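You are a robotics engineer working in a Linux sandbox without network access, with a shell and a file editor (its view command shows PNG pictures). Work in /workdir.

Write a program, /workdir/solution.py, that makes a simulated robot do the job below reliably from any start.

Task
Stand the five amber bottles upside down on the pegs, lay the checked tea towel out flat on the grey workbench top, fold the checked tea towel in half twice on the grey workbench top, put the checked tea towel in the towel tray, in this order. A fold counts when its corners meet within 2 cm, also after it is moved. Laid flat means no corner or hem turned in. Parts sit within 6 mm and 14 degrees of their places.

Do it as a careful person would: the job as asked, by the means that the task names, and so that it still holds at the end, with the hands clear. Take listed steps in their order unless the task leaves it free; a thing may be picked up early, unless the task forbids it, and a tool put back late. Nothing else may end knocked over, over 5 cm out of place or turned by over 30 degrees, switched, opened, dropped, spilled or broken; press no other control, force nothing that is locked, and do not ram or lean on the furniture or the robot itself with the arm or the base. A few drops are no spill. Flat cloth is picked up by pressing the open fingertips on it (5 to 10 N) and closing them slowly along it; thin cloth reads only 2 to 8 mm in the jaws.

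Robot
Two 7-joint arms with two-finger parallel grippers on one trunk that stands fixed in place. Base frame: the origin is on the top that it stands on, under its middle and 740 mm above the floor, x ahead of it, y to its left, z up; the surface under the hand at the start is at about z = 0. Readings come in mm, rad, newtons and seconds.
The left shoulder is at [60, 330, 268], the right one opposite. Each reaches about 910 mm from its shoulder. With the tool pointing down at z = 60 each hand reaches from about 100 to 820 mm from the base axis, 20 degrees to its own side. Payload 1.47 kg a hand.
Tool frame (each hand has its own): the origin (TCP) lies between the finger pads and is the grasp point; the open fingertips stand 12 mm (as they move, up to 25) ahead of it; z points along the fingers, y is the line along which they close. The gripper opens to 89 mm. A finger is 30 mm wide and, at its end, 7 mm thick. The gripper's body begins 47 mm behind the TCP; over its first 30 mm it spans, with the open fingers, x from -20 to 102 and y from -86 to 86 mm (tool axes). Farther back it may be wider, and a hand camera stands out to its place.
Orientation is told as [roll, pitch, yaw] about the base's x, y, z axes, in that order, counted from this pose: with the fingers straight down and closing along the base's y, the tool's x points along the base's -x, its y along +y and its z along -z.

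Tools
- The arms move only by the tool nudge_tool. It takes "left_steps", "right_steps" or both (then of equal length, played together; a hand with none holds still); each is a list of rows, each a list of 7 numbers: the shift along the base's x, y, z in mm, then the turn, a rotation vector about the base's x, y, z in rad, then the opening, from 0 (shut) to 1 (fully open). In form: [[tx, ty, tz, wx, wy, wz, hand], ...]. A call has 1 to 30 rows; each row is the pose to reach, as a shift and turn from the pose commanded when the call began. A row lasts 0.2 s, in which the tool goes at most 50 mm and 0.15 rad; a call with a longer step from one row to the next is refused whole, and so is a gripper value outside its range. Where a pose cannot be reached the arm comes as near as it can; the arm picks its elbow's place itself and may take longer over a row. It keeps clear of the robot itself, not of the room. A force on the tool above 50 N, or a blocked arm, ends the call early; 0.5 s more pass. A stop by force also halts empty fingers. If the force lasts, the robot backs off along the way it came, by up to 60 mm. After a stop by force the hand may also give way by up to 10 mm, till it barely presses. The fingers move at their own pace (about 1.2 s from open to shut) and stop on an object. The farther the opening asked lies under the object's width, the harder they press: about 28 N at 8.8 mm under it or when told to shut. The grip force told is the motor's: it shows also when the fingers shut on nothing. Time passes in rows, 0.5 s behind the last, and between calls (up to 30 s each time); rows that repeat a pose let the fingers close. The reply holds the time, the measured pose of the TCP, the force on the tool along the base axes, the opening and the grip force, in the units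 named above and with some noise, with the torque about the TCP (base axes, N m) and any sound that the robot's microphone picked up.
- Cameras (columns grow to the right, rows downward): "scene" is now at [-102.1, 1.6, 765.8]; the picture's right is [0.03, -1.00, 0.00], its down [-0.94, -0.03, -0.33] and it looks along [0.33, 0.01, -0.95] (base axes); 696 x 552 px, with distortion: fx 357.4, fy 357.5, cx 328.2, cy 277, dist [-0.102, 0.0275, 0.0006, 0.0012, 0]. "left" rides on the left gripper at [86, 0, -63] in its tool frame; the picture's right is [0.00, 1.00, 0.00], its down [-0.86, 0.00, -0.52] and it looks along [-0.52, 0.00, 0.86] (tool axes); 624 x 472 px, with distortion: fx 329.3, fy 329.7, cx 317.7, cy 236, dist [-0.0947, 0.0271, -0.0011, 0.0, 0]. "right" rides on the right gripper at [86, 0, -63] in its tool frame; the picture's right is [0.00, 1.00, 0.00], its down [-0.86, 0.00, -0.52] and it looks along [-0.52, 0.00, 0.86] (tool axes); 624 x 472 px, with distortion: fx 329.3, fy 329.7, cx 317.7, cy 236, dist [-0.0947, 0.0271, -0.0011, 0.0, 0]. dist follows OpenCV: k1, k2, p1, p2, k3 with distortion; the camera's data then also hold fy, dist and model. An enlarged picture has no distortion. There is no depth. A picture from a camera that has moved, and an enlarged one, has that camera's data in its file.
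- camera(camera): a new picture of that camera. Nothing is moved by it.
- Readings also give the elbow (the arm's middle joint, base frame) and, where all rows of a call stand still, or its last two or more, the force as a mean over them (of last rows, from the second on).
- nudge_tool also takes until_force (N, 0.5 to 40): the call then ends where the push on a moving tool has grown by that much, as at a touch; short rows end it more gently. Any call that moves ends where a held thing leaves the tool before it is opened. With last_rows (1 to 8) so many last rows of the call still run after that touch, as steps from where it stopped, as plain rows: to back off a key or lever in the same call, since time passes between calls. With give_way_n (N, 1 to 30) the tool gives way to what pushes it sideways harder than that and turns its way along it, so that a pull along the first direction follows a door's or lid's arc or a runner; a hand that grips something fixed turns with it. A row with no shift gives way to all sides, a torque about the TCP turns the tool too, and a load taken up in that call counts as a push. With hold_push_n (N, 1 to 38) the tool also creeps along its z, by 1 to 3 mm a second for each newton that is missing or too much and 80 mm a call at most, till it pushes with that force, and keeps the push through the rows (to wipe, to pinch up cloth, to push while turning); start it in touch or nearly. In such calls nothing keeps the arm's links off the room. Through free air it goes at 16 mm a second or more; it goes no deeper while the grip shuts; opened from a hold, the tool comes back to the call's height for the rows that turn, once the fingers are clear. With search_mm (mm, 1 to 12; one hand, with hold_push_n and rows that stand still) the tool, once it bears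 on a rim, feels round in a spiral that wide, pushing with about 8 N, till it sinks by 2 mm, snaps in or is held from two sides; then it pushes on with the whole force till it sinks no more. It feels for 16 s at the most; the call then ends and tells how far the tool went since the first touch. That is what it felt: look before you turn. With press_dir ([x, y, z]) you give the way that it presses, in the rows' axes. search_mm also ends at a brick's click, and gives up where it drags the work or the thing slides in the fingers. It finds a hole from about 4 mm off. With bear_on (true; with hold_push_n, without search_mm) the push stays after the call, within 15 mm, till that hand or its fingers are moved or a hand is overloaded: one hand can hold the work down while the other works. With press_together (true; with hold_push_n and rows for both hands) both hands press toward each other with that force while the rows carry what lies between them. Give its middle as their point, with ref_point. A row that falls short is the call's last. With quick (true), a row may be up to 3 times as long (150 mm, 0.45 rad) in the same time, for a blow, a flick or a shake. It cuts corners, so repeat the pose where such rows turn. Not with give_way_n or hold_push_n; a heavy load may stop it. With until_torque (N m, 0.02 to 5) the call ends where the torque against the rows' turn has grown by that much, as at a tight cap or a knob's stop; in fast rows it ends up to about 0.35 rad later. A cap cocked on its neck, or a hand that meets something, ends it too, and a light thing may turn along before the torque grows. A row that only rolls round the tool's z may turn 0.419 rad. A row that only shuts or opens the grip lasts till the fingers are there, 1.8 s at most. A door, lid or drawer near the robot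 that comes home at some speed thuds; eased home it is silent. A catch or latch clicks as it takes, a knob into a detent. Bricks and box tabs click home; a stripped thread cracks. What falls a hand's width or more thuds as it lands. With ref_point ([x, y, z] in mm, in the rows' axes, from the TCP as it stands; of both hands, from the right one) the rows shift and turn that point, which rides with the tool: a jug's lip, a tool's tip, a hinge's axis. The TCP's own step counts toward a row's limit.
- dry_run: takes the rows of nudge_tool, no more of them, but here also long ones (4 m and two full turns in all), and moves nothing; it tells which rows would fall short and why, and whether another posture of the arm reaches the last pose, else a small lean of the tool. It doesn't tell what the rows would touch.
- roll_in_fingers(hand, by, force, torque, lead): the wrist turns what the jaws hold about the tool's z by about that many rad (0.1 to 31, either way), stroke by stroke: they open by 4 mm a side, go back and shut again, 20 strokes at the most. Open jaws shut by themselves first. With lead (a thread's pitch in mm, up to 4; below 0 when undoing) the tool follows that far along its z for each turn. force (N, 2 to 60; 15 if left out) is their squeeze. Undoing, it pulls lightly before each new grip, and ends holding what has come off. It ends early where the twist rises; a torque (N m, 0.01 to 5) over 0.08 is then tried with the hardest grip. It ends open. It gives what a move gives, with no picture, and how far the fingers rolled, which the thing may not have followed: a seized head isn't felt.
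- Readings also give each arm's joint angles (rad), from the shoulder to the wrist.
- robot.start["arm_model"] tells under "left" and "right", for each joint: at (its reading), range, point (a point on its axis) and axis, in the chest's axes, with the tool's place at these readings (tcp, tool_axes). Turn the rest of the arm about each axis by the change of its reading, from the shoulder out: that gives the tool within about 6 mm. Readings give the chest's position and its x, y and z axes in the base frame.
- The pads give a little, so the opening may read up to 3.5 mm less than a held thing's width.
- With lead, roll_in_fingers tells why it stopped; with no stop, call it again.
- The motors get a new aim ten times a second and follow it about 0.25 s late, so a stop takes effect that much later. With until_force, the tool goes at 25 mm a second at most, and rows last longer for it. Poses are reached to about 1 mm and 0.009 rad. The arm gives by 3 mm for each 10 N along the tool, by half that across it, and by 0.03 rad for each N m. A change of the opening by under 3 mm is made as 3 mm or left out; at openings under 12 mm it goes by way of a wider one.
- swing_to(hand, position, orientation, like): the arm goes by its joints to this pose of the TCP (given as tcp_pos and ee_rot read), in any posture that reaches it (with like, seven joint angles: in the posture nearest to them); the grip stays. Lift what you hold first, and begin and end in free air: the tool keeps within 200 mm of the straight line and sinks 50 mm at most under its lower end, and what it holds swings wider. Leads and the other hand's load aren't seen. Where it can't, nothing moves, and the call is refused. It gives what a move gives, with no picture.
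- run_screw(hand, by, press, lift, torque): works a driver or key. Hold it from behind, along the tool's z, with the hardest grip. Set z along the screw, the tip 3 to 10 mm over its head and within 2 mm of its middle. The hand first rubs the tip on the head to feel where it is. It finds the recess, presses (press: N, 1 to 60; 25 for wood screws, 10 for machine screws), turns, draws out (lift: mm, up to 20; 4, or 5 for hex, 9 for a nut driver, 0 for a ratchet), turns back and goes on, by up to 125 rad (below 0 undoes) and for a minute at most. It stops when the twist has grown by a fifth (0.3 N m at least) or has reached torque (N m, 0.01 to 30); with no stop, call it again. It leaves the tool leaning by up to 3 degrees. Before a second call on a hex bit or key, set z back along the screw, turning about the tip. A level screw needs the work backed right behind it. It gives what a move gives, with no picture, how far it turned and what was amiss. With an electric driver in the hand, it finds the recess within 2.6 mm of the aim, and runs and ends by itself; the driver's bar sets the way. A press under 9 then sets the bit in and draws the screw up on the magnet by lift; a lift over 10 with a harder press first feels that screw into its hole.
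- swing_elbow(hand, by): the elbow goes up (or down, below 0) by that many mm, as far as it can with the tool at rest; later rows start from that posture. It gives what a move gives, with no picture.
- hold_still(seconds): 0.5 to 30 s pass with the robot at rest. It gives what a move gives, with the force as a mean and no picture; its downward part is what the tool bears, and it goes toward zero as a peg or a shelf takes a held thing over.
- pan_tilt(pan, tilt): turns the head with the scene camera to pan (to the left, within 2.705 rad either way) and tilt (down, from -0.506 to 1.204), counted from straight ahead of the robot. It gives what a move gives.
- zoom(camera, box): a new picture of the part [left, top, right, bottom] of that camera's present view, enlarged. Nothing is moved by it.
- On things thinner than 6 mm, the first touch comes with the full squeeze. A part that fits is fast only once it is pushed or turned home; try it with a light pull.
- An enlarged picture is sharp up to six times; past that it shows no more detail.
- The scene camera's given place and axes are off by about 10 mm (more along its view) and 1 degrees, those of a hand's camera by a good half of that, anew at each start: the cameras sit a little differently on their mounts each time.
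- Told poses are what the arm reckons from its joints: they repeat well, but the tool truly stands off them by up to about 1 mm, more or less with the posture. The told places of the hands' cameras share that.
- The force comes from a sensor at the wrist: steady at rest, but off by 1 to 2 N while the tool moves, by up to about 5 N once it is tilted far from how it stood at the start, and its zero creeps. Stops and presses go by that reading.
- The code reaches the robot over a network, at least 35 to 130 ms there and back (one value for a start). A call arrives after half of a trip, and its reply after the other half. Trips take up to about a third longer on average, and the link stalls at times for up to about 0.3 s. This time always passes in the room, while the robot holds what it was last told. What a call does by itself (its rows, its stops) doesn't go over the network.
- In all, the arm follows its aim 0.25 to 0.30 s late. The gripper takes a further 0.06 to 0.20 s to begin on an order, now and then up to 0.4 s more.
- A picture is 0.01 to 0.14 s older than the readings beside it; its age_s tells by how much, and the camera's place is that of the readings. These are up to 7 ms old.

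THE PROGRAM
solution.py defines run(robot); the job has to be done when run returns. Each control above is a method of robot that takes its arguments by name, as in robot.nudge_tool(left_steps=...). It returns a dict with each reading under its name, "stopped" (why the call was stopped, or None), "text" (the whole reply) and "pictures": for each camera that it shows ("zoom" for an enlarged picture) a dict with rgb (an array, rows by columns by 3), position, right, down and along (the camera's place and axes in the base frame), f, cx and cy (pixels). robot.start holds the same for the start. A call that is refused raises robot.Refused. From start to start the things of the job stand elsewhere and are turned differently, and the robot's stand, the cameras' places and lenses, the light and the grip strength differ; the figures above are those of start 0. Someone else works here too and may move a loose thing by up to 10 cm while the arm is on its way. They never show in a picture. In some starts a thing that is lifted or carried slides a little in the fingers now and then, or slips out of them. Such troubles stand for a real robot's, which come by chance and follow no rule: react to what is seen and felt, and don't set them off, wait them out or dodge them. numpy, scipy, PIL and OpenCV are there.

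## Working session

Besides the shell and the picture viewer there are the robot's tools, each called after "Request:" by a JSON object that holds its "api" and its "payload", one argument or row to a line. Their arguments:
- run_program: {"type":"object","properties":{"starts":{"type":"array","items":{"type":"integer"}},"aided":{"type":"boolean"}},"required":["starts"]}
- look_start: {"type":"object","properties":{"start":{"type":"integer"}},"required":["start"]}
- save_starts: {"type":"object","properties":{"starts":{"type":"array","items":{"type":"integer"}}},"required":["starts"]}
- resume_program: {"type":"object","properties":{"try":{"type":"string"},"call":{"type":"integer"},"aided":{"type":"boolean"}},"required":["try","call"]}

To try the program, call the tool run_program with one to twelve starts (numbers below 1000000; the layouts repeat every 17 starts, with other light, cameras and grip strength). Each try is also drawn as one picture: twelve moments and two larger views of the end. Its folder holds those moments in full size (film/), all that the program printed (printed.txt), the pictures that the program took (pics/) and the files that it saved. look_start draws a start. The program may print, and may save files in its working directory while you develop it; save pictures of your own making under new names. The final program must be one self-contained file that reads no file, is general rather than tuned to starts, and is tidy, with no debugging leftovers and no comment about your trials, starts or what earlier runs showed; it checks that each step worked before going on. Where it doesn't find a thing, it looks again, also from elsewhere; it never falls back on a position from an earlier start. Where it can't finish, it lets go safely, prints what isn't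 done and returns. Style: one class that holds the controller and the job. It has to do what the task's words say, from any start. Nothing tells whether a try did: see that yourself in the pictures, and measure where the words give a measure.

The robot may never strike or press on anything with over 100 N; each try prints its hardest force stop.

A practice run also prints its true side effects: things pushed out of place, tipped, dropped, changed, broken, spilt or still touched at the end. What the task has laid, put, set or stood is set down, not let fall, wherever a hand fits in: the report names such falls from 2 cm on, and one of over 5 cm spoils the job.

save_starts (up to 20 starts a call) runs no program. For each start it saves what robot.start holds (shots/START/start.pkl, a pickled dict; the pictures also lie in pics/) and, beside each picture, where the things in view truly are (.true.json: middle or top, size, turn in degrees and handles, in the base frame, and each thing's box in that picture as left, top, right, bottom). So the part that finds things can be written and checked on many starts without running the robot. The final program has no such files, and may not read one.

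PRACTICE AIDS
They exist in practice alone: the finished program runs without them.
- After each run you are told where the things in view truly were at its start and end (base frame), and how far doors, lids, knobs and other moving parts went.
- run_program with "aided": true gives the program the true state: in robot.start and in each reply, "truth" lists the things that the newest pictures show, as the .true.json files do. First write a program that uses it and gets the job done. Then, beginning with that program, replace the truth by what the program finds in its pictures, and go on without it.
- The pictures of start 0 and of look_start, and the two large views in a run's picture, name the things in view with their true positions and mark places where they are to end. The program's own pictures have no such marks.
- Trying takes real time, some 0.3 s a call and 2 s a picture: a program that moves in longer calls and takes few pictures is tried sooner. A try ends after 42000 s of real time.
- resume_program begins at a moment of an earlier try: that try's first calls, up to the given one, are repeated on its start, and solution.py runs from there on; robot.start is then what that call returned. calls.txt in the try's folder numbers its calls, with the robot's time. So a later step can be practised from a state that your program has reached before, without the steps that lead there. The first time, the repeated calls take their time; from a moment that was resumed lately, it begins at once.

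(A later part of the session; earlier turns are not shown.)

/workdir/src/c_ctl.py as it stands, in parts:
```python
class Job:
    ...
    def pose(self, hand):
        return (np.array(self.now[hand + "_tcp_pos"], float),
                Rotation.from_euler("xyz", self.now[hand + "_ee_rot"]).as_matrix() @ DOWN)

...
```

Request:
{"api": "run_program", "payload": {
  "starts": [13,12,1,10,3,4],
  "aided": true
}}

```text
start 13: the program ran to its end; ended at 198 s after 126 calls; force stops 0; side effects: none; picture: runs/015_start13/film.png
truly, at the start (base frame, mm): draining rack middle [227.0, -244.0, 52.0], turned -95.0 degrees; amber bottle middle [378.0, -404.0, 27.0], turned 82.0 degrees; amber bottle middle [386.0, -350.0, 27.0], turned 82.0 degrees; amber bottle middle [393.0, -298.0, 27.0], turned 82.0 degrees; amber bottle middle [401.0, -247.0, 27.0], turned 82.0 degrees; amber bottle middle [407.0, -198.0, 27.0], turned 82.0 degrees; checked tea towel middle [261.0, 110.0, 19.0], its own corners [[270.0, -32.0, 1.0], [325.0, 89.0, 2.0], [210.0, 199.0, 1.0], [190.0, 66.0, 1.0]], 27% lying open; grey workbench top top [123.0, 28.0, 0.0], turned 90.0 degrees; towel tray top [345.0, 426.0, 4.0], turned 91.0 degrees; rinsing board middle [320.0, -289.0, 8.0], turned 82.0 degrees; towel tray middle [345.0, 426.0, 13.0], turned 91.0 degrees
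truly, at the end (base frame, mm): draining rack middle [227.0, -244.0, 52.0], turned -95.0 degrees; amber bottle middle [237.0, -140.0, 85.0], turned 127.0 degrees; amber bottle middle [231.0, -193.0, 85.0], turned 137.0 degrees; amber bottle middle [227.0, -245.0, 85.0], turned 138.0 degrees; amber bottle middle [223.0, -297.0, 85.0], turned 135.0 degrees; amber bottle middle [218.0, -347.0, 85.0], turned 75.0 degrees; checked tea towel middle [261.0, 110.0, 19.0], its own corners [[270.0, -32.0, 1.0], [325.0, 89.0, 2.0], [210.0, 199.0, 1.0], [190.0, 66.0, 1.0]], 27% lying open; grey workbench top top [123.0, 28.0, 0.0], turned 90.0 degrees; towel tray top [345.0, 426.0, 4.0], turned 91.0 degrees; rinsing board middle [320.0, -289.0, 8.0], turned 82.0 degrees; towel tray middle [345.0, 426.0, 13.0], turned 91.0 degrees

start 12: the program ran to its end; ended at 218 s after 137 calls; force stops 0; side effects: none; picture: runs/015_start12/film.png
truly, at the start (base frame, mm): draining rack middle [369.0, -359.0, 52.0], turned -86.0 degrees; amber bottle middle [464.0, -373.0, 27.0], turned 94.0 degrees; amber bottle middle [460.0, -318.0, 27.0], turned 94.0 degrees; amber bottle middle [457.0, -266.0, 27.0], turned 94.0 degrees; amber bottle middle [453.0, -214.0, 27.0], turned 94.0 degrees; amber bottle middle [450.0, -165.0, 27.0], turned 94.0 degrees; checked tea towel middle [261.0, 110.0, 19.0], its own corners [[270.0, -32.0, 1.0], [325.0, 89.0, 2.0], [210.0, 199.0, 1.0], [190.0, 66.0, 1.0]], 27% lying open; grey workbench top top [123.0, 28.0, 0.0], turned 90.0 degrees; towel tray top [354.0, 383.0, 4.0], turned 95.0 degrees; rinsing board middle [383.0, -272.0, 8.0], turned 94.0 degrees; towel tray middle [354.0, 383.0, 13.0], turned 95.0 degrees
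truly, at the end (base frame, mm): draining rack middle [369.0, -359.0, 52.0], turned -86.0 degrees; amber bottle middle [377.0, -464.0, 85.0], turned 56.0 degrees; amber bottle middle [373.0, -412.0, 85.0], turned 146.0 degrees; amber bottle middle [368.0, -359.0, 85.0], turned 141.0 degrees; amber bottle middle [363.0, -255.0, 85.0], turned 143.0 degrees; amber bottle middle [364.0, -309.0, 85.0], turned 121.0 degrees; checked tea towel middle [261.0, 110.0, 19.0], its own corners [[270.0, -32.0, 1.0], [325.0, 89.0, 2.0], [210.0, 199.0, 1.0], [190.0, 66.0, 1.0]], 27% lying open; grey workbench top top [123.0, 28.0, 0.0], turned 90.0 degrees; towel tray top [354.0, 383.0, 4.0], turned 95.0 degrees; rinsing board middle [383.0, -272.0, 8.0], turned 94.0 degrees; towel tray middle [354.0, 383.0, 13.0], turned 95.0 degrees; painted t-shirt middle [160.0, -556.0, 32.0], its own corners (two of the hem, then the upper outer ends) [[239.0, -552.0, 1.0], [167.0, -560.0, 1.0], [111.0, -458.0, 1.0], [215.0, -633.0, 1.0]], the middle of its top edge [76.0, -534.0, 5.0], 21% lying open

start 1: the program ran to its end; ended at 209 s after 128 calls; force stops 0; side effects: none; picture: runs/015_start1/film.png
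truly, at the start (base frame, mm): draining rack middle [242.0, -357.0, 49.0], turned -90.0 degrees; amber bottle middle [464.0, -487.0, 27.0], turned 91.0 degrees; amber bottle middle [462.0, -432.0, 27.0], turned 91.0 degrees; amber bottle middle [461.0, -380.0, 27.0], turned 91.0 degrees; amber bottle middle [460.0, -328.0, 27.0], turned 91.0 degrees; amber bottle middle [459.0, -279.0, 27.0], turned 91.0 degrees; checked tea towel middle [263.0, 8.0, 21.0], its own corners [[270.0, -131.0, 1.0], [324.0, -11.0, 2.0], [210.0, 95.0, 1.0], [187.0, -40.0, 6.0]], 25% lying open; grey workbench top top [123.0, -72.0, 0.0], turned 90.0 degrees; towel tray top [302.0, 237.0, 4.0], turned 82.0 degrees; painted t-shirt middle [160.0, -656.0, 32.0], its own corners (two of the hem, then the upper outer ends) [[239.0, -652.0, 1.0], [167.0, -660.0, 1.0], [111.0, -558.0, 1.0], [215.0, -733.0, 1.0]], the middle of its top edge [76.0, -634.0, 5.0], 21% lying open
truly, at the end (base frame, mm): draining rack middle [242.0, -356.0, 49.0], turned -90.0 degrees; amber bottle middle [231.0, -461.0, 81.0], turned 46.0 degrees; amber bottle middle [231.0, -410.0, 81.0], turned 137.0 degrees; amber bottle middle [231.0, -357.0, 81.0], turned 142.0 degrees; amber bottle middle [231.0, -305.0, 81.0], turned 114.0 degrees; amber bottle middle [232.0, -253.0, 82.0], turned 105.0 degrees; checked tea towel middle [263.0, 8.0, 21.0], its own corners [[270.0, -131.0, 1.0], [324.0, -11.0, 2.0], [210.0, 95.0, 1.0], [187.0, -40.0, 6.0]], 25% lying open; grey workbench top top [123.0, -72.0, 0.0], turned 90.0 degrees; towel tray top [302.0, 237.0, 4.0], turned 82.0 degrees; rinsing board middle [387.0, -383.0, 8.0], turned 91.0 degrees; towel tray middle [302.0, 237.0, 13.0], turned 82.0 degrees

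start 10: the program ran to its end; ended at 207 s after 138 calls; force stops 0; side effects: none; picture: runs/015_start10/film.png
truly, at the start (base frame, mm): draining rack middle [226.0, -207.0, 52.0], turned -173.0 degrees; amber bottle middle [418.0, -381.0, 27.0], turned 87.0 degrees; amber bottle middle [421.0, -326.0, 27.0], turned 87.0 degrees; amber bottle middle [423.0, -274.0, 27.0], turned 87.0 degrees; amber bottle middle [426.0, -222.0, 27.0], turned 87.0 degrees; amber bottle middle [428.0, -173.0, 27.0], turned 87.0 degrees; checked tea towel middle [263.0, 109.0, 22.0], its own corners [[271.0, -31.0, 1.0], [325.0, 91.0, 2.0], [214.0, 199.0, 14.0], [201.0, 62.0, 1.0]], 26% lying open; grey workbench top top [123.0, 28.0, 0.0], turned 90.0 degrees; towel tray top [340.0, 331.0, 4.0], turned 102.0 degrees; rinsing board middle [349.0, -272.0, 8.0], turned 87.0 degrees; towel tray middle [340.0, 331.0, 13.0], turned 102.0 degrees
truly, at the end (base frame, mm): draining rack middle [223.0, -207.0, 51.0], turned -173.0 degrees; amber bottle middle [117.0, -220.0, 78.0], turned 141.0 degrees; amber bottle middle [421.0, -326.0, 27.0], turned 87.0 degrees; amber bottle middle [422.0, -276.0, 26.0], turned 84.0 degrees; amber bottle middle [426.0, -222.0, 27.0], turned 87.0 degrees; amber bottle middle [428.0, -173.0, 27.0], turned 87.0 degrees; checked tea towel middle [263.0, 109.0, 22.0], its own corners [[271.0, -31.0, 1.0], [325.0, 91.0, 2.0], [214.0, 199.0, 14.0], [201.0, 62.0, 1.0]], 26% lying open; grey workbench top top [123.0, 28.0, 0.0], turned 90.0 degrees; towel tray top [340.0, 331.0, 4.0], turned 102.0 degrees; rinsing board middle [349.0, -272.0, 8.0], turned 87.0 degrees; towel tray middle [340.0, 331.0, 13.0], turned 102.0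 degrees; painted t-shirt middle [160.0, -556.0, 32.0], its own corners (two of the hem, then the upper outer ends) [[239.0, -552.0, 1.0], [167.0, -560.0, 1.0], [111.0, -458.0, 1.0], [215.0, -633.0, 1.0]], the middle of its top edge [76.0, -534.0, 5.0], 21% lying open
Traceback (most recent call last):
  File "solution.py", line 818, in run
    experiment(job)
    ~~~~~~~~~~^^^^^
  File "solution.py", line 824, in experiment
    job.stand_bottles()
    ~~~~~~~~~~~~~~~~~^^
  File "solution.py", line 788, in stand_bottles
    raise RuntimeError("%d bottles are not on their pegs" % len(self.free_pegs()))
RuntimeError: 4 bottles are not on their pegs

start 3: the program ran to its end; ended at 302 s after 199 calls; force stops 0; side effects: dr bottle2 is still touched; picture: runs/015_start3/film.png
truly, at the start (base frame, mm): draining rack middle [264.0, -240.0, 52.0], turned 164.0 degrees; amber bottle middle [453.0, -377.0, 27.0], turned 87.0 degrees; amber bottle middle [456.0, -322.0, 27.0], turned 87.0 degrees; amber bottle middle [459.0, -270.0, 27.0], turned 87.0 degrees; amber bottle middle [462.0, -218.0, 27.0], turned 87.0 degrees; amber bottle middle [465.0, -169.0, 27.0], turned 87.0 degrees; checked tea towel middle [261.0, 110.0, 19.0], its own corners [[270.0, -32.0, 1.0], [325.0, 89.0, 2.0], [210.0, 199.0, 1.0], [190.0, 66.0, 1.0]], 27% lying open; grey workbench top top [123.0, 28.0, 0.0], turned 90.0 degrees; towel tray top [324.0, 399.0, 4.0], turned 91.0 degrees; rinsing board middle [385.0, -267.0, 8.0], turned 87.0 degrees; towel tray middle [324.0, 399.0, 13.0], turned 91.0 degrees
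truly, at the end (base frame, mm): draining rack middle [261.0, -240.0, 52.0], turned 164.0 degrees; amber bottle middle [453.0, -377.0, 27.0], turned 87.0 degrees; amber bottle middle [457.0, -323.0, 26.0], turned 90.0 degrees; amber bottle middle [333.0, -255.0, 213.0], turned -180.0 degrees; amber bottle middle [208.0, -227.0, 82.0], turned 133.0 degrees; amber bottle middle [158.0, -211.0, 78.0], turned 126.0 degrees; checked tea towel middle [261.0, 110.0, 19.0], its own corners [[270.0, -32.0, 1.0], [325.0, 89.0, 2.0], [210.0, 199.0, 1.0], [190.0, 66.0, 1.0]], 27% lying open; grey workbench top top [123.0, 28.0, 0.0], turned 90.0 degrees; towel tray top [324.0, 399.0, 4.0], turned 91.0 degrees; rinsing board middle [385.0, -267.0, 8.0], turned 87.0 degrees; towel tray middle [324.0, 399.0, 13.0], turned 91.0 degrees; painted t-shirt middle [160.0, -556.0, 32.0], its own corners (two of the hem, then the upper outer ends) [[239.0, -552.0, 1.0], [167.0, -560.0, 1.0], [111.0, -458.0, 1.0], [215.0, -633.0, 1.0]], the middle of its top edge [76.0, -534.0, 5.0], 21% lying open
^^^^^^^^^^^^^^^^^^^^^^^^^^^^^^^^^^
  File "solution.py", line 785, in <genexpr>
    if all(self.stand_bottle(hand, bottle, peg) for bottle, peg in self.plan_order(hand)) and not self.free_pegs():
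           ~~~~~~~~~~~~~~~~~^^^^^^^^^^^^^^^^^^^
  File "solution.py", line 760, in stand_bottle
    raise RuntimeError("a bottle does not go onto its peg")
RuntimeError: a bottle does not go onto its peg

start 4: the program ran to its end; ended at 271 s after 174 calls; force stops 0; side effects: none; picture: runs/015_start4/film.png
truly, at the start (base frame, mm): draining rack middle [242.0, -185.0, 52.0], turned -79.0 degrees; amber bottle middle [372.0, -376.0, 27.0], turned 81.0 degrees; amber bottle middle [381.0, -322.0, 27.0], turned 81.0 degrees; amber bottle middle [389.0, -270.0, 27.0], turned 81.0 degrees; amber bottle middle [398.0, -219.0, 27.0], turned 81.0 degrees; amber bottle middle [405.0, -171.0, 27.0], turned 81.0 degrees; checked tea towel middle [261.0, 110.0, 19.0], its own corners [[270.0, -32.0, 1.0], [325.0, 89.0, 2.0], [211.0, 198.0, 1.0], [188.0, 65.0, 2.0]], 27% lying open; grey workbench top top [123.0, 28.0, 0.0], turned 90.0 degrees; towel tray top [313.0, 382.0, 4.0], turned 101.0 degrees; towel tray middle [313.0, 382.0, 13.0], turned 101.0 degrees; rinsing board middle [316.0, -260.0, 8.0], turned 81.0 degrees
truly, at the end (base frame, mm): draining rack middle [243.0, -185.0, 52.0], turned -79.0 degrees; amber bottle middle [222.0, -83.0, 85.0], turned 142.0 degrees; amber bottle middle [265.0, -287.0, 85.0], turned 111.0 degrees; amber bottle middle [253.0, -235.0, 85.0], turned 67.0 degrees; amber bottle middle [243.0, -185.0, 85.0], turned 78.0 degrees; amber bottle middle [232.0, -135.0, 85.0], turned 61.0 degrees; checked tea towel middle [261.0, 110.0, 19.0], its own corners [[270.0, -32.0, 1.0], [325.0, 89.0, 2.0], [211.0, 198.0, 1.0], [188.0, 65.0, 2.0]], 27% lying open; grey workbench top top [123.0, 28.0, 0.0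], turned 90.0 degrees; towel tray top [313.0, 382.0, 4.0], turned 101.0 degrees; rinsing board middle [316.0, -260.0, 8.0], turned 81.0 degrees; towel tray middle [313.0, 382.0, 13.0], turned 101.0 degrees; painted t-shirt middle [160.0, -556.0, 32.0], its own corners (two of the hem, then the upper outer ends) [[239.0, -552.0, 1.0], [167.0, -560.0, 1.0], [111.0, -458.0, 1.0], [215.0, -633.0, 1.0]], the middle of its top edge [76.0, -534.0, 5.0], 21% lying open
```

```bash
cd /workdir; cat > dev/lg.sh <<'E'
#!/bin/bash
# lg.sh run k : the notes, stops and the moves' ends in short
grep -v "^  File\|^    [~a-z]\|   bottle \[" /workdir/runs/$1_start$2/log.txt | grep "^   \|stopped\|Error" | sed 's/the commanded pose.*far along as//; s/the force on the tool changed by as much as was asked;/FORCE/; s/ q\[.*//' | cut -c1-${3:-150}
E
chmod +x dev/lg.sh; for k in 10 3; do echo == $k; dev/lg.sh 015 $k 170 | grep -v "held\|order"| head -40; done; for k in 4 12; do echo == $k; dev/lg.sh 015 $k 170 | grep -v "held\|order\|stands True"; done
```

```text
== 10
   rack [225.11, -206.06, 94.73, 0.12, 0.0, 0.0] [1.0, 1.0, 1.0]
   cal [3.33, 1.31, 4.7, -0.0, -0.0, 0.0] [225.2, -206.36, 94.35, 0.12, 0.0, 0.0]
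   plan 0 16 [26.0, -125.07]
   close [0.21, -2.42, 1.28, 0.0, 0.0, 0.0] 1.0
   stands True
   settled [0.0, 0.0, 0.0, 0.0, 0.0, 0.0]
   rack [219.6, -206.06, 94.47, 0.12, 0.07, -0.0] [1.0, 1.0, 1.0]
   plan 1 14.85 [26.0, -138.5]
#46 pick_bottle nudge t=74.2 r7 stopped in row 9 (right hand): FORCE  t r[389.8, -323.0, 53.0][0.002, 0.457, 3.086] F[0.0, -0.1, -0.5] w43.7
   rack [219.64, -205.79, 94.1, 0.12, 0.07, 0.0] [1.0, 1.0, 1.0]
   plan 1 13.52 [26.0, -138.48]
#64 pick_bottle nudge t=100.0 r8 stopped in row 9 (right hand): FORCE  t r[389.9, -323.0, 51.2][-0.003, 0.454, 3.086] F[-0.6, -0.7, 0.5] w42.5
   rack [219.73, -205.79, 94.21, 0.12, 0.07, -0.0] [1.0, 1.0, 1.0]
   plan 1 13.83 [26.0, -138.51]
#82 pick_bottle nudge t=125.5 r8 stopped in row 10 (right hand): FORCE   r[390.7, -322.2, 52.7][-0.002, 0.452, 3.086] F[0.4, -1.1, 0.1] w43.7
   rack [219.56, -205.5, 94.17, 0.12, 0.07, -0.0] [1.0, 1.0, 1.0]
   plan 1 13.85 [26.0, -138.4]
#100 pick_bottle nudge t=151.3 r9 stopped in row 9 (right hand): FORCE  t r[389.7, -322.8, 51.5][-0.002, 0.458, 3.087] F[0.6, -1.1, 0.0] w43.2
   rack [219.64, -205.7, 94.02, 0.12, 0.07, -0.0] [1.0, 1.0, 1.0]
   plan 1 13.74 [26.0, -138.46]
#118 pick_bottle nudge t=177.3 r9 stopped in row 9 (right hand): FORCE  t r[390.0, -322.7, 51.6][0.003, 0.454, 3.082] F[0.5, -1.9, 0.3] w43.7
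   rack [219.68, -205.6, 94.33, 0.12, 0.07, -0.0] [1.0, 1.0, 1.0]
   plan 1 13.76 [26.0, -138.46]
#136 pick_bottle nudge t=203.4 r10 stopped in row 9 (right hand): FORCE  t r[390.4, -323.0, 52.0][0.0, 0.461, 3.088] F[0.2, -0.8, -0.2] w43.7
RuntimeError: 4 bottles are not on their pegs
== 3
   rack [263.32, -240.19, 92.89, 2.86, -0.0, -0.0] [1.0, 1.0, 1.0]
   cal [1.61, 1.62, 1.26, 0.0, -0.0, 0.0] [263.55, -240.72, 93.94, 2.87, -0.01, -0.01]
   plan 4 11.93 [31.0, -137.35]
   close [-0.09, -0.98, 0.26, 0.0, 0.0, 0.0] 1.0
   stands True
   settled [-1.13, 1.72, 2.89, 0.0, -0.01, -0.01]
   plan 3 12.96 [31.0, -152.27]
   close [-0.2, 2.84, -0.8, 0.0, 0.0, 0.0] 1.0
#48 thread_bottle nudge t=81.7 r7 stopped in row 6 (right hand): FORCE  t r[230.9, -214.8, 168.3][0.005, -1.033, -2.665] F[-0.3, 0.0, 1.0] w34.8
   rack [257.45, -240.34, 93.68, 2.87, 0.07, -0.01] [0.73, 0.79, 0.88]
   close [-0.19, -0.43, 0.54, 0.0, 0.0, 0.0] 1.0
   stands True
   settled [1.37, 0.45, 2.13, 0.0, -0.01, 0.0]
   plan 2 12.69 [26.0, -161.66]
   close [-0.2, -0.09, 0.09, 0.0, 0.0, 0.0] 1.0
#85 thread_bottle nudge t=139.6 r10 stopped in row 7 (right hand): FORCE  t r[271.7, -233.1, 167.3][0.07, -1.054, -2.88] F[0.3, 0.0, -0.3] w34.8
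   rack [258.51, -240.0, 94.57, 2.86, 0.06, -0.01] [0.32, 0.33, 0.67]
   rack [258.13, -240.25, 94.0, 2.86, 0.07, -0.01] [0.33, 0.38, 0.73]
   rack [258.79, -240.32, 93.58, 2.87, 0.05, -0.01] [0.0, 0.56, 0.97]
   close [2.53, 0.96, 2.41, 0.0, 0.0, 0.0] 1.0
#119 thread_bottle nudge t=188.5 r7 stopped in row 5 (right hand): FORCE  t r[276.5, -231.7, 174.2][0.047, -1.072, -2.864] F[-0.2, 0.1, -0.2] w34.8
   rack [258.58, -239.95, 94.69, 2.86, 0.06, -0.01] [0.33, 0.35, 0.67]
   rack [258.12, -240.03, 94.59, 2.86, 0.07, -0.01] [0.33, 0.53, 0.77]
   rack [258.65, -240.26, 93.51, 2.86, 0.05, -0.01] [0.11, 0.56, 1.0]
   close [-4.18, -1.32, 0.45, 0.0, 0.0, 0.0] 1.0
#154 thread_bottle nudge t=239.9 r10 stopped in row 6 (right hand): FORCE  t r[269.8, -235.2, 139.9][0.026, -1.035, -2.839] F[-0.8, -0.5, 1.4] w34.8
   rack [257.95, -239.78, 93.51, 2.86, 0.07, -0.02] [0.33, 0.45, 0.77]
   rack [257.95, -240.38, 94.03, 2.87, 0.07, -0.01] [0.33, 0.52, 0.76]
   rack [258.73, -240.41, 93.75, 2.86, 0.05, -0.0] [0.17, 0.58, 1.0]
   close [-1.9, -0.37, 0.86, 0.0, 0.0, 0.0] 1.0
#190 thread_bottle nudge t=291.6 r7 stopped in row 4 (right hand): FORCE  t r[270.2, -233.8, 178.8][0.017, -0.873, -2.834] F[0.3, -0.1, 0.9] w34.8
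   rack [258.29, -240.02, 94.61, 2.86, 0.06, -0.01] [0.33, 0.64, 0.67]
       ~~~^^^^^^^^^^^^^^^^^^^^^^^^^^^^^^^^^^^^^^^^^^^^^^^^^^^^^^^^^^^^^^^^^^^^^^^^^^^^^^^
           ~~~~~~~~~~~~~~~~~^^^^^^^^^^^^^^^^^^^
RuntimeError: a bottle does not go onto its peg
== 4
   rack [242.31, -184.32, 94.96, 1.77, -0.0, 0.0] [1.0, 1.0, 1.0]
   cal [3.84, 1.95, -2.95, 0.0, 0.0, 0.01] [242.18, -184.21, 94.32, 1.77, 0.0, 0.0]
   plan 4 5.56 [14.0, -129.13]
   close [-0.76, 0.07, 0.42, 0.0, 0.0, 0.0] 1.0
   settled [1.45, 0.14, -0.16, 0.0, 0.0, -0.0]
   plan 3 8.11 [18.0, -161.01]
#39 pick_bottle nudge t=66.8 r9 stopped in row 10 (right hand): FORCE   r[352.9, -315.6, 53.0][-0.002, 0.318, 2.986] F[0.3, -0.4, 0.0] w44.1
   rack [242.07, -184.18, 94.27, 1.77, 0.0, 0.0] [1.0, 1.0, 1.0]
   plan 3 12.44 [31.0, -209.11]
   close [0.4, 0.79, 0.98, 0.0, 0.0, 0.0] 1.0
   settled [0.14, -0.52, -0.44, 0.0, -0.0, -0.0]
   plan 2 15.26 [31.0, -207.22]
   rack [241.82, -184.14, 94.39, 1.77, 0.0, 0.0] [1.0, 1.0, 1.0]
   plan 2 15.29 [31.0, -207.26]
   close [0.76, 0.56, 0.96, 0.0, 0.0, 0.0] 1.0
   settled [0.51, 0.15, 0.01, -0.0, -0.01, -0.0]
   plan 1 10.94 [22.0, -195.67]
   close [-0.8, -0.14, 0.06, 0.0, 0.0, 0.0] 1.0
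   settled [2.62, 0.7, 1.35, -0.0, -0.01, -0.01]
   plan 0 10.11 [18.0, -197.64]
   rack [220.97, -190.54, 94.59, 1.98, 0.0, -0.0] [1.0, 1.0, 1.0]
   plan 0 7.87 [18.0, -173.7]
   close [0.43, 0.23, 0.05, 0.0, 0.0, 0.0] 1.0
#168 thread_bottle nudge t=263.5 r16 stopped in row 7 (right hand): FORCE  t r[281.1, -284.9, 122.9][0.033, -1.304, -3.063] F[-2.3, 1.6, -0.5] w34.9
== 12
   rack [369.26, -359.61, 92.25, 1.63, 0.0, 0.01] [0.82, 0.82, 0.95]
   cal [5.92, 1.86, 12.94, -0.01, -0.01, 0.01] [368.84, -359.84, 94.82, 1.64, -0.0, -0.0]
   plan 0 16 [22.0, 151.08]
   close [-0.8, 0.14, 0.63, 0.0, 0.0, 0.0] 1.0
   settled [0.65, 0.12, -2.3, -0.0, -0.01, 0.0]
   plan 1 14.45 [22.0, 231.33]
   close [0.54, -1.42, 0.05, 0.0, 0.0, 0.0] 1.0
   settled [0.27, 1.51, -1.68, -0.0, -0.01, 0.01]
   plan 2 14.71 [22.0, 228.24]
   close [-0.29, 0.04, -0.04, 0.0, 0.0, 0.0] 1.0
   settled [1.15, 1.05, -1.22, 0.0, -0.01, 0.01]
   plan 3 11.92 [26.0, -146.1]
#81 pick_bottle nudge t=134.2 r9 stopped in row 9 (right hand): FORCE  t r[422.6, -216.1, 52.6][0.0, 0.453, -3.082] F[0.4, -0.5, -0.4] w41.6
   rack [368.33, -360.17, 94.22, 1.64, 0.0, 0.01] [1.0, 1.0, 1.0]
   plan 3 15.2 [36.0, -133.93]
   close [-0.06, -0.85, 1.36, 0.0, 0.0, 0.0] 1.0
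   settled [1.69, 1.01, -1.1, 0.01, -0.01, -0.0]
   plan 4 15.52 [22.0, -136.43]
   close [0.37, 0.76, -0.43, 0.0, 0.0, 0.0] 1.0
```

```bash
cd /workdir; wc -l src/*.py dev/*.py; cat build.sh; cat src/a_geo.py
```

```text
  208 src/a_geo.py
   89 src/b_arm.py
  156 src/c_ctl.py
  335 src/d_bottles.py
    3 src/x1.py
   34 src/z_dev.py
  121 dev/base.py
   72 dev/cl.py
   15 dev/e1.py
   85 dev/e10.py
   13 dev/e2.py
   16 dev/e3.py
   12 dev/e4.py
   12 dev/e5.py
   42 dev/e6.py
   27 dev/e7.py
   41 dev/e8.py
   71 dev/e9.py
   30 dev/fit.py
   78 dev/kin.py
    5 dev/lay.py
    3 dev/mock.py
   10 dev/mont.py
    8 dev/off.py
    8 dev/pn.py
   14 dev/tag.py
 1508 total
#!/bin/bash
# build.sh xN : development build with experiment xN
cd /workdir; cat src/[a-h]_*.py src/z_dev.py src/$1.py > solution.py; python3 -m py_compile solution.py
"""Stands five bottles on the pegs of a draining rack, then spreads, folds and stows a checked tea towel.

Lengths are in mm, angles in rad, and places in the robot's base frame.
"""
import cv2
import numpy as np
from scipy import ndimage
from scipy.optimize import least_squares
from scipy.spatial.transform import Rotation

PI = np.pi
UP = np.array([0.0, 0.0, 1.0])
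HANDS = ("left", "right")
SIDE = {"left": 1, "right": -1}
OTHER = {"left": "right", "right": "left"}
BASE = {"left": np.array([60.0, 330.0]), "right": np.array([60.0, -330.0])}
DOWN = np.diag([-1.0, 1.0, -1.0])
OPEN = 88.8

BOTTLE_LENGTH, BOTTLE_RADIUS, LIP_RADIUS, NECK_RADIUS = 92.0, 17.8, 10.2, 8.7
PEG_LENGTH, PEG_RADIUS, PEG_PITCH = 56.0, 3.5, 52.0
BOARD_HEIGHT = 8.7
CAMERA_STEPS = [1, 1, 1, 0.004, 0.004, 0.004]
RACK_STEPS = [1, 1, 1, 0.01, 0.01, 0.01]


# ---------------------------------------------------------------- geometry

def unit(v):
    v = np.asarray(v, float)
    return v / np.maximum(np.linalg.norm(v, axis=-1, keepdims=True), 1e-9)


def norm(v):
    return np.linalg.norm(v, axis=-1)


def heading(v):
    return np.arctan2(v[1], v[0])


def toward(angle):
    return np.array([np.cos(angle), np.sin(angle)])


def wrap(angle):
    return (angle + PI) % (2 * PI) - PI


def turn(vector):
    return Rotation.from_rotvec(vector).as_matrix()


def turn_vector(matrix):
    return Rotation.from_matrix(matrix).as_rotvec()


def tool_axes(yaw, lean=(0.0, 0.0)):
    """Fingers down, turned by yaw, then leaning so that they point along lean by its length."""
    return turn([lean[1], -lean[0], 0.0]) @ turn(UP * yaw) @ DOWN


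def yaw_and_lean(axes):
    lean = unit(axes[:2, 2]) * np.arccos(np.clip(-axes[2, 2], -1, 1))
    return heading(-(tool_axes(0.0, lean) @ DOWN).T @ axes[:, 0]), lean


def finger_lead(width):
    """How far the fingertips stand ahead of the tool's centre at this opening."""
    return float(np.interp(width, [0, 40, 55, 70, 80, 89], [25, 24.5, 22.5, 19.3, 16, 12]))


def robust_fit(errors, guess, steps, widths=(3.0, 0.8)):
    """Least squares that gives less and less weight to outliers; steps are the unknowns' typical sizes."""
    guess, steps = np.asarray(guess, float), np.asarray(steps, float)
    x = np.full(len(guess), 100.0)
    for width in widths:
        x = least_squares(lambda x: errors(guess + (x - 100) * steps), x, loss="cauchy", f_scale=width,
                          diff_step=2e-3, max_nfev=30).x
    return guess + (x - 100) * steps


# ---------------------------------------------------------------- pictures

def corrected(view, error):
    """The view with its camera shifted and turned on its mount."""
    mount = view["mount"]
    return dict(view, place=view["place"] + mount @ error[:3], axes=turn(mount @ error[3:]) @ view["axes"])


def project(view, points):
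    q = (np.asarray(points, float) - view["place"]) @ view["axes"]
    x, y = [np.clip(q[..., i] / np.maximum(q[..., 2], 1.0), -2, 2) for i in (0, 1)]
    k1, k2, p1, p2, k3 = view["dist"]
    r = x * x + y * y
    gain = 1 + r * (k1 + r * (k2 + r * k3))
    return np.stack([x * gain + 2 * p1 * x * y + p2 * (r + 2 * x * x),
                     y * gain + 2 * p2 * x * y + p1 * (r + 2 * y * y)], -1) * view["focus"] + view["centre"]


def rays(view, pixels):
    flat = ((np.asarray(pixels, float) - view["centre"]) / view["focus"]).reshape(-1, 1, 2)
    xy = cv2.undistortPoints(flat, np.eye(3), view["dist"]).reshape(np.shape(pixels))
    return unit(np.concatenate([xy, np.ones_like(xy[..., :1])], -1) @ view["axes"].T)


def on_plane(view, pixels, z):
    ray = rays(view, pixels)
    return view["place"] + ray * (z - view["place"][2]) / np.minimum(ray[..., 2:], -0.02)


def in_picture(view, pixels, margin=0):
    return ((pixels >= margin) & (pixels <= np.array(view["rgb"].shape[1::-1]) - 1 - margin)).all(-1)


def sample(image, pixels):
    return ndimage.map_coordinates(image, [pixels[..., 1], pixels[..., 0]], order=1, mode="nearest")


def signed_distance(mask):
    """Pixels to the mask's outline, negative inside."""
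    mask = mask.astype(np.uint8)
    inside, outside = [cv2.distanceTransform(m, cv2.DIST_L2, 0) for m in (mask, 1 - mask)]
    return np.clip(np.where(mask > 0, 0.5 - inside, outside - 0.5), -200, 200)


def disc(radius):
    return cv2.getStructuringElement(cv2.MORPH_ELLIPSE, (2 * int(radius) + 1,) * 2)


def morph(mask, operation, radius):
    return cv2.morphologyEx(mask.astype(np.uint8), operation, disc(radius)) > 0


def blobs(mask, least):
    """The pixels (column, row) of each connected part with at least so many, the largest first."""
    count, labels, stats, _ = cv2.connectedComponentsWithStats(mask.astype(np.uint8))
    order = [i for i in 1 + np.argsort(-stats[1:count, 4]) if stats[i, 4] >= least]
    return [np.argwhere(labels == i)[:, ::-1].astype(float) for i in order]


def channels(rgb, blur=0.8):
    return cv2.split(cv2.GaussianBlur(rgb.astype(np.float32), (0, 0), blur) + 1.0)


def dark_mask(rgb):
    """Dark things, with their edges half way between them and what lies behind."""
    light = np.maximum.reduce(channels(rgb, 0.7))
    return light < np.clip((cv2.erode(light, disc(3)) + cv2.dilate(light, disc(3))) / 2, 62, 112)


def peg_mask(rgb):
    r, g, b = channels(rgb, 0.7)
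    green = (g - np.maximum(r, b)) / g
    return green > np.maximum(0.45 * cv2.dilate(green, disc(3)), 0.14)


def bottle_mask(rgb):
    r, g, b = channels(rgb, 1.2)
    dark = dark_mask(rgb)
    amber = dark & (r > 1.18 * g) & (r > g + 7) & (r - g > 1.6 * (g - b))
    return ndimage.binary_fill_holes(dark & morph(amber, cv2.MORPH_DILATE, 4))


def wood_mask(rgb):
    r, g, b = channels(rgb)
    return (r > 1.08 * g) & (g > 1.15 * b)


def finger_outline():
    """Points on the edges of the open fingers that the hand camera sees against the room, in tool axes."""
    y = OPEN / 2
    edges = [((10.6, y, 12), (-10.6, y, 12), 8), ((-14.6, y, 8), (-14.6, y, -12), 8),
             ((14.7, y + 7.8, 10), (14.7, y + 7.8, 1), 5), ((14.7, y + 8.9, -7), (14.7, y + 8.9, -16), 5),
             ((14.7, y + 3, 12.1), (14.7, y + 6, 12.1), 4)]
    points = np.vstack([np.linspace(*edge) for edge in edges])
    return np.vstack([points, points * [1, -1, 1]])


def lathe_outline(eye, foot, axis, sides, ends):
    """Outline of a turned shape seen from eye; sides and ends are pairs of (distance along the axis, radius)."""
    along, radius = np.array(list(sides) + list(ends), float).T[:, :, None]
    middle = foot + along * axis
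    across = unit(np.cross(axis, middle - eye))
    points = [middle[:-2] + sign * radius[:-2] * across[:-2] for sign in (1, -1)]
    for i, way in ((-2, -1), (-1, 1)):
        bulge = np.cross(axis, across[i]) * way * np.sign((middle[i] - eye) @ axis)
        points.append([middle[i] + radius[i] * (np.cos(a) * bulge + np.sin(a) * across[i]) for a in (-0.7, -0.35, 0, 0.35, 0.7)])
    return np.vstack(points)


def bottle_outline(eye, foot, axis, held=False):
    """A bottle's outline; of a held one only the part that stands clear of the fingers."""
    body = [(s, BOTTLE_RADIUS - 0.25) for s in np.linspace(36 if held else 5, 53, 6)]
    neck = [(77, NECK_RADIUS), (81, NECK_RADIUS), (87, LIP_RADIUS), (90, LIP_RADIUS)]
    points = lathe_outline(eye, foot, axis, body + neck, [(0.8, BOTTLE_RADIUS - 1), (BOTTLE_LENGTH - 0.4, LIP_RADIUS)])
    return np.delete(points, np.s_[-10:-5], 0) if held else points


def peg_outline(eye, tip, axis):
    sides = [(s - PEG_LENGTH, PEG_RADIUS) for s in (4, 13, 22, 31, 40, 48)]
    return lathe_outline(eye, tip, axis, sides, [(-PEG_LENGTH, PEG_RADIUS), (-0.5, 1.2)])


def rack_frame(rack):
    """The five peg tips and the rack's axes (x along the row, z along the pegs) for (middle tip, yaw, lean)."""
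    axes = turn([rack[5], -rack[4], 0.0]) @ turn(UP * rack[3])
    return rack[:3] + np.arange(-2, 3)[:, None] * PEG_PITCH * axes[:, 0], axes
```

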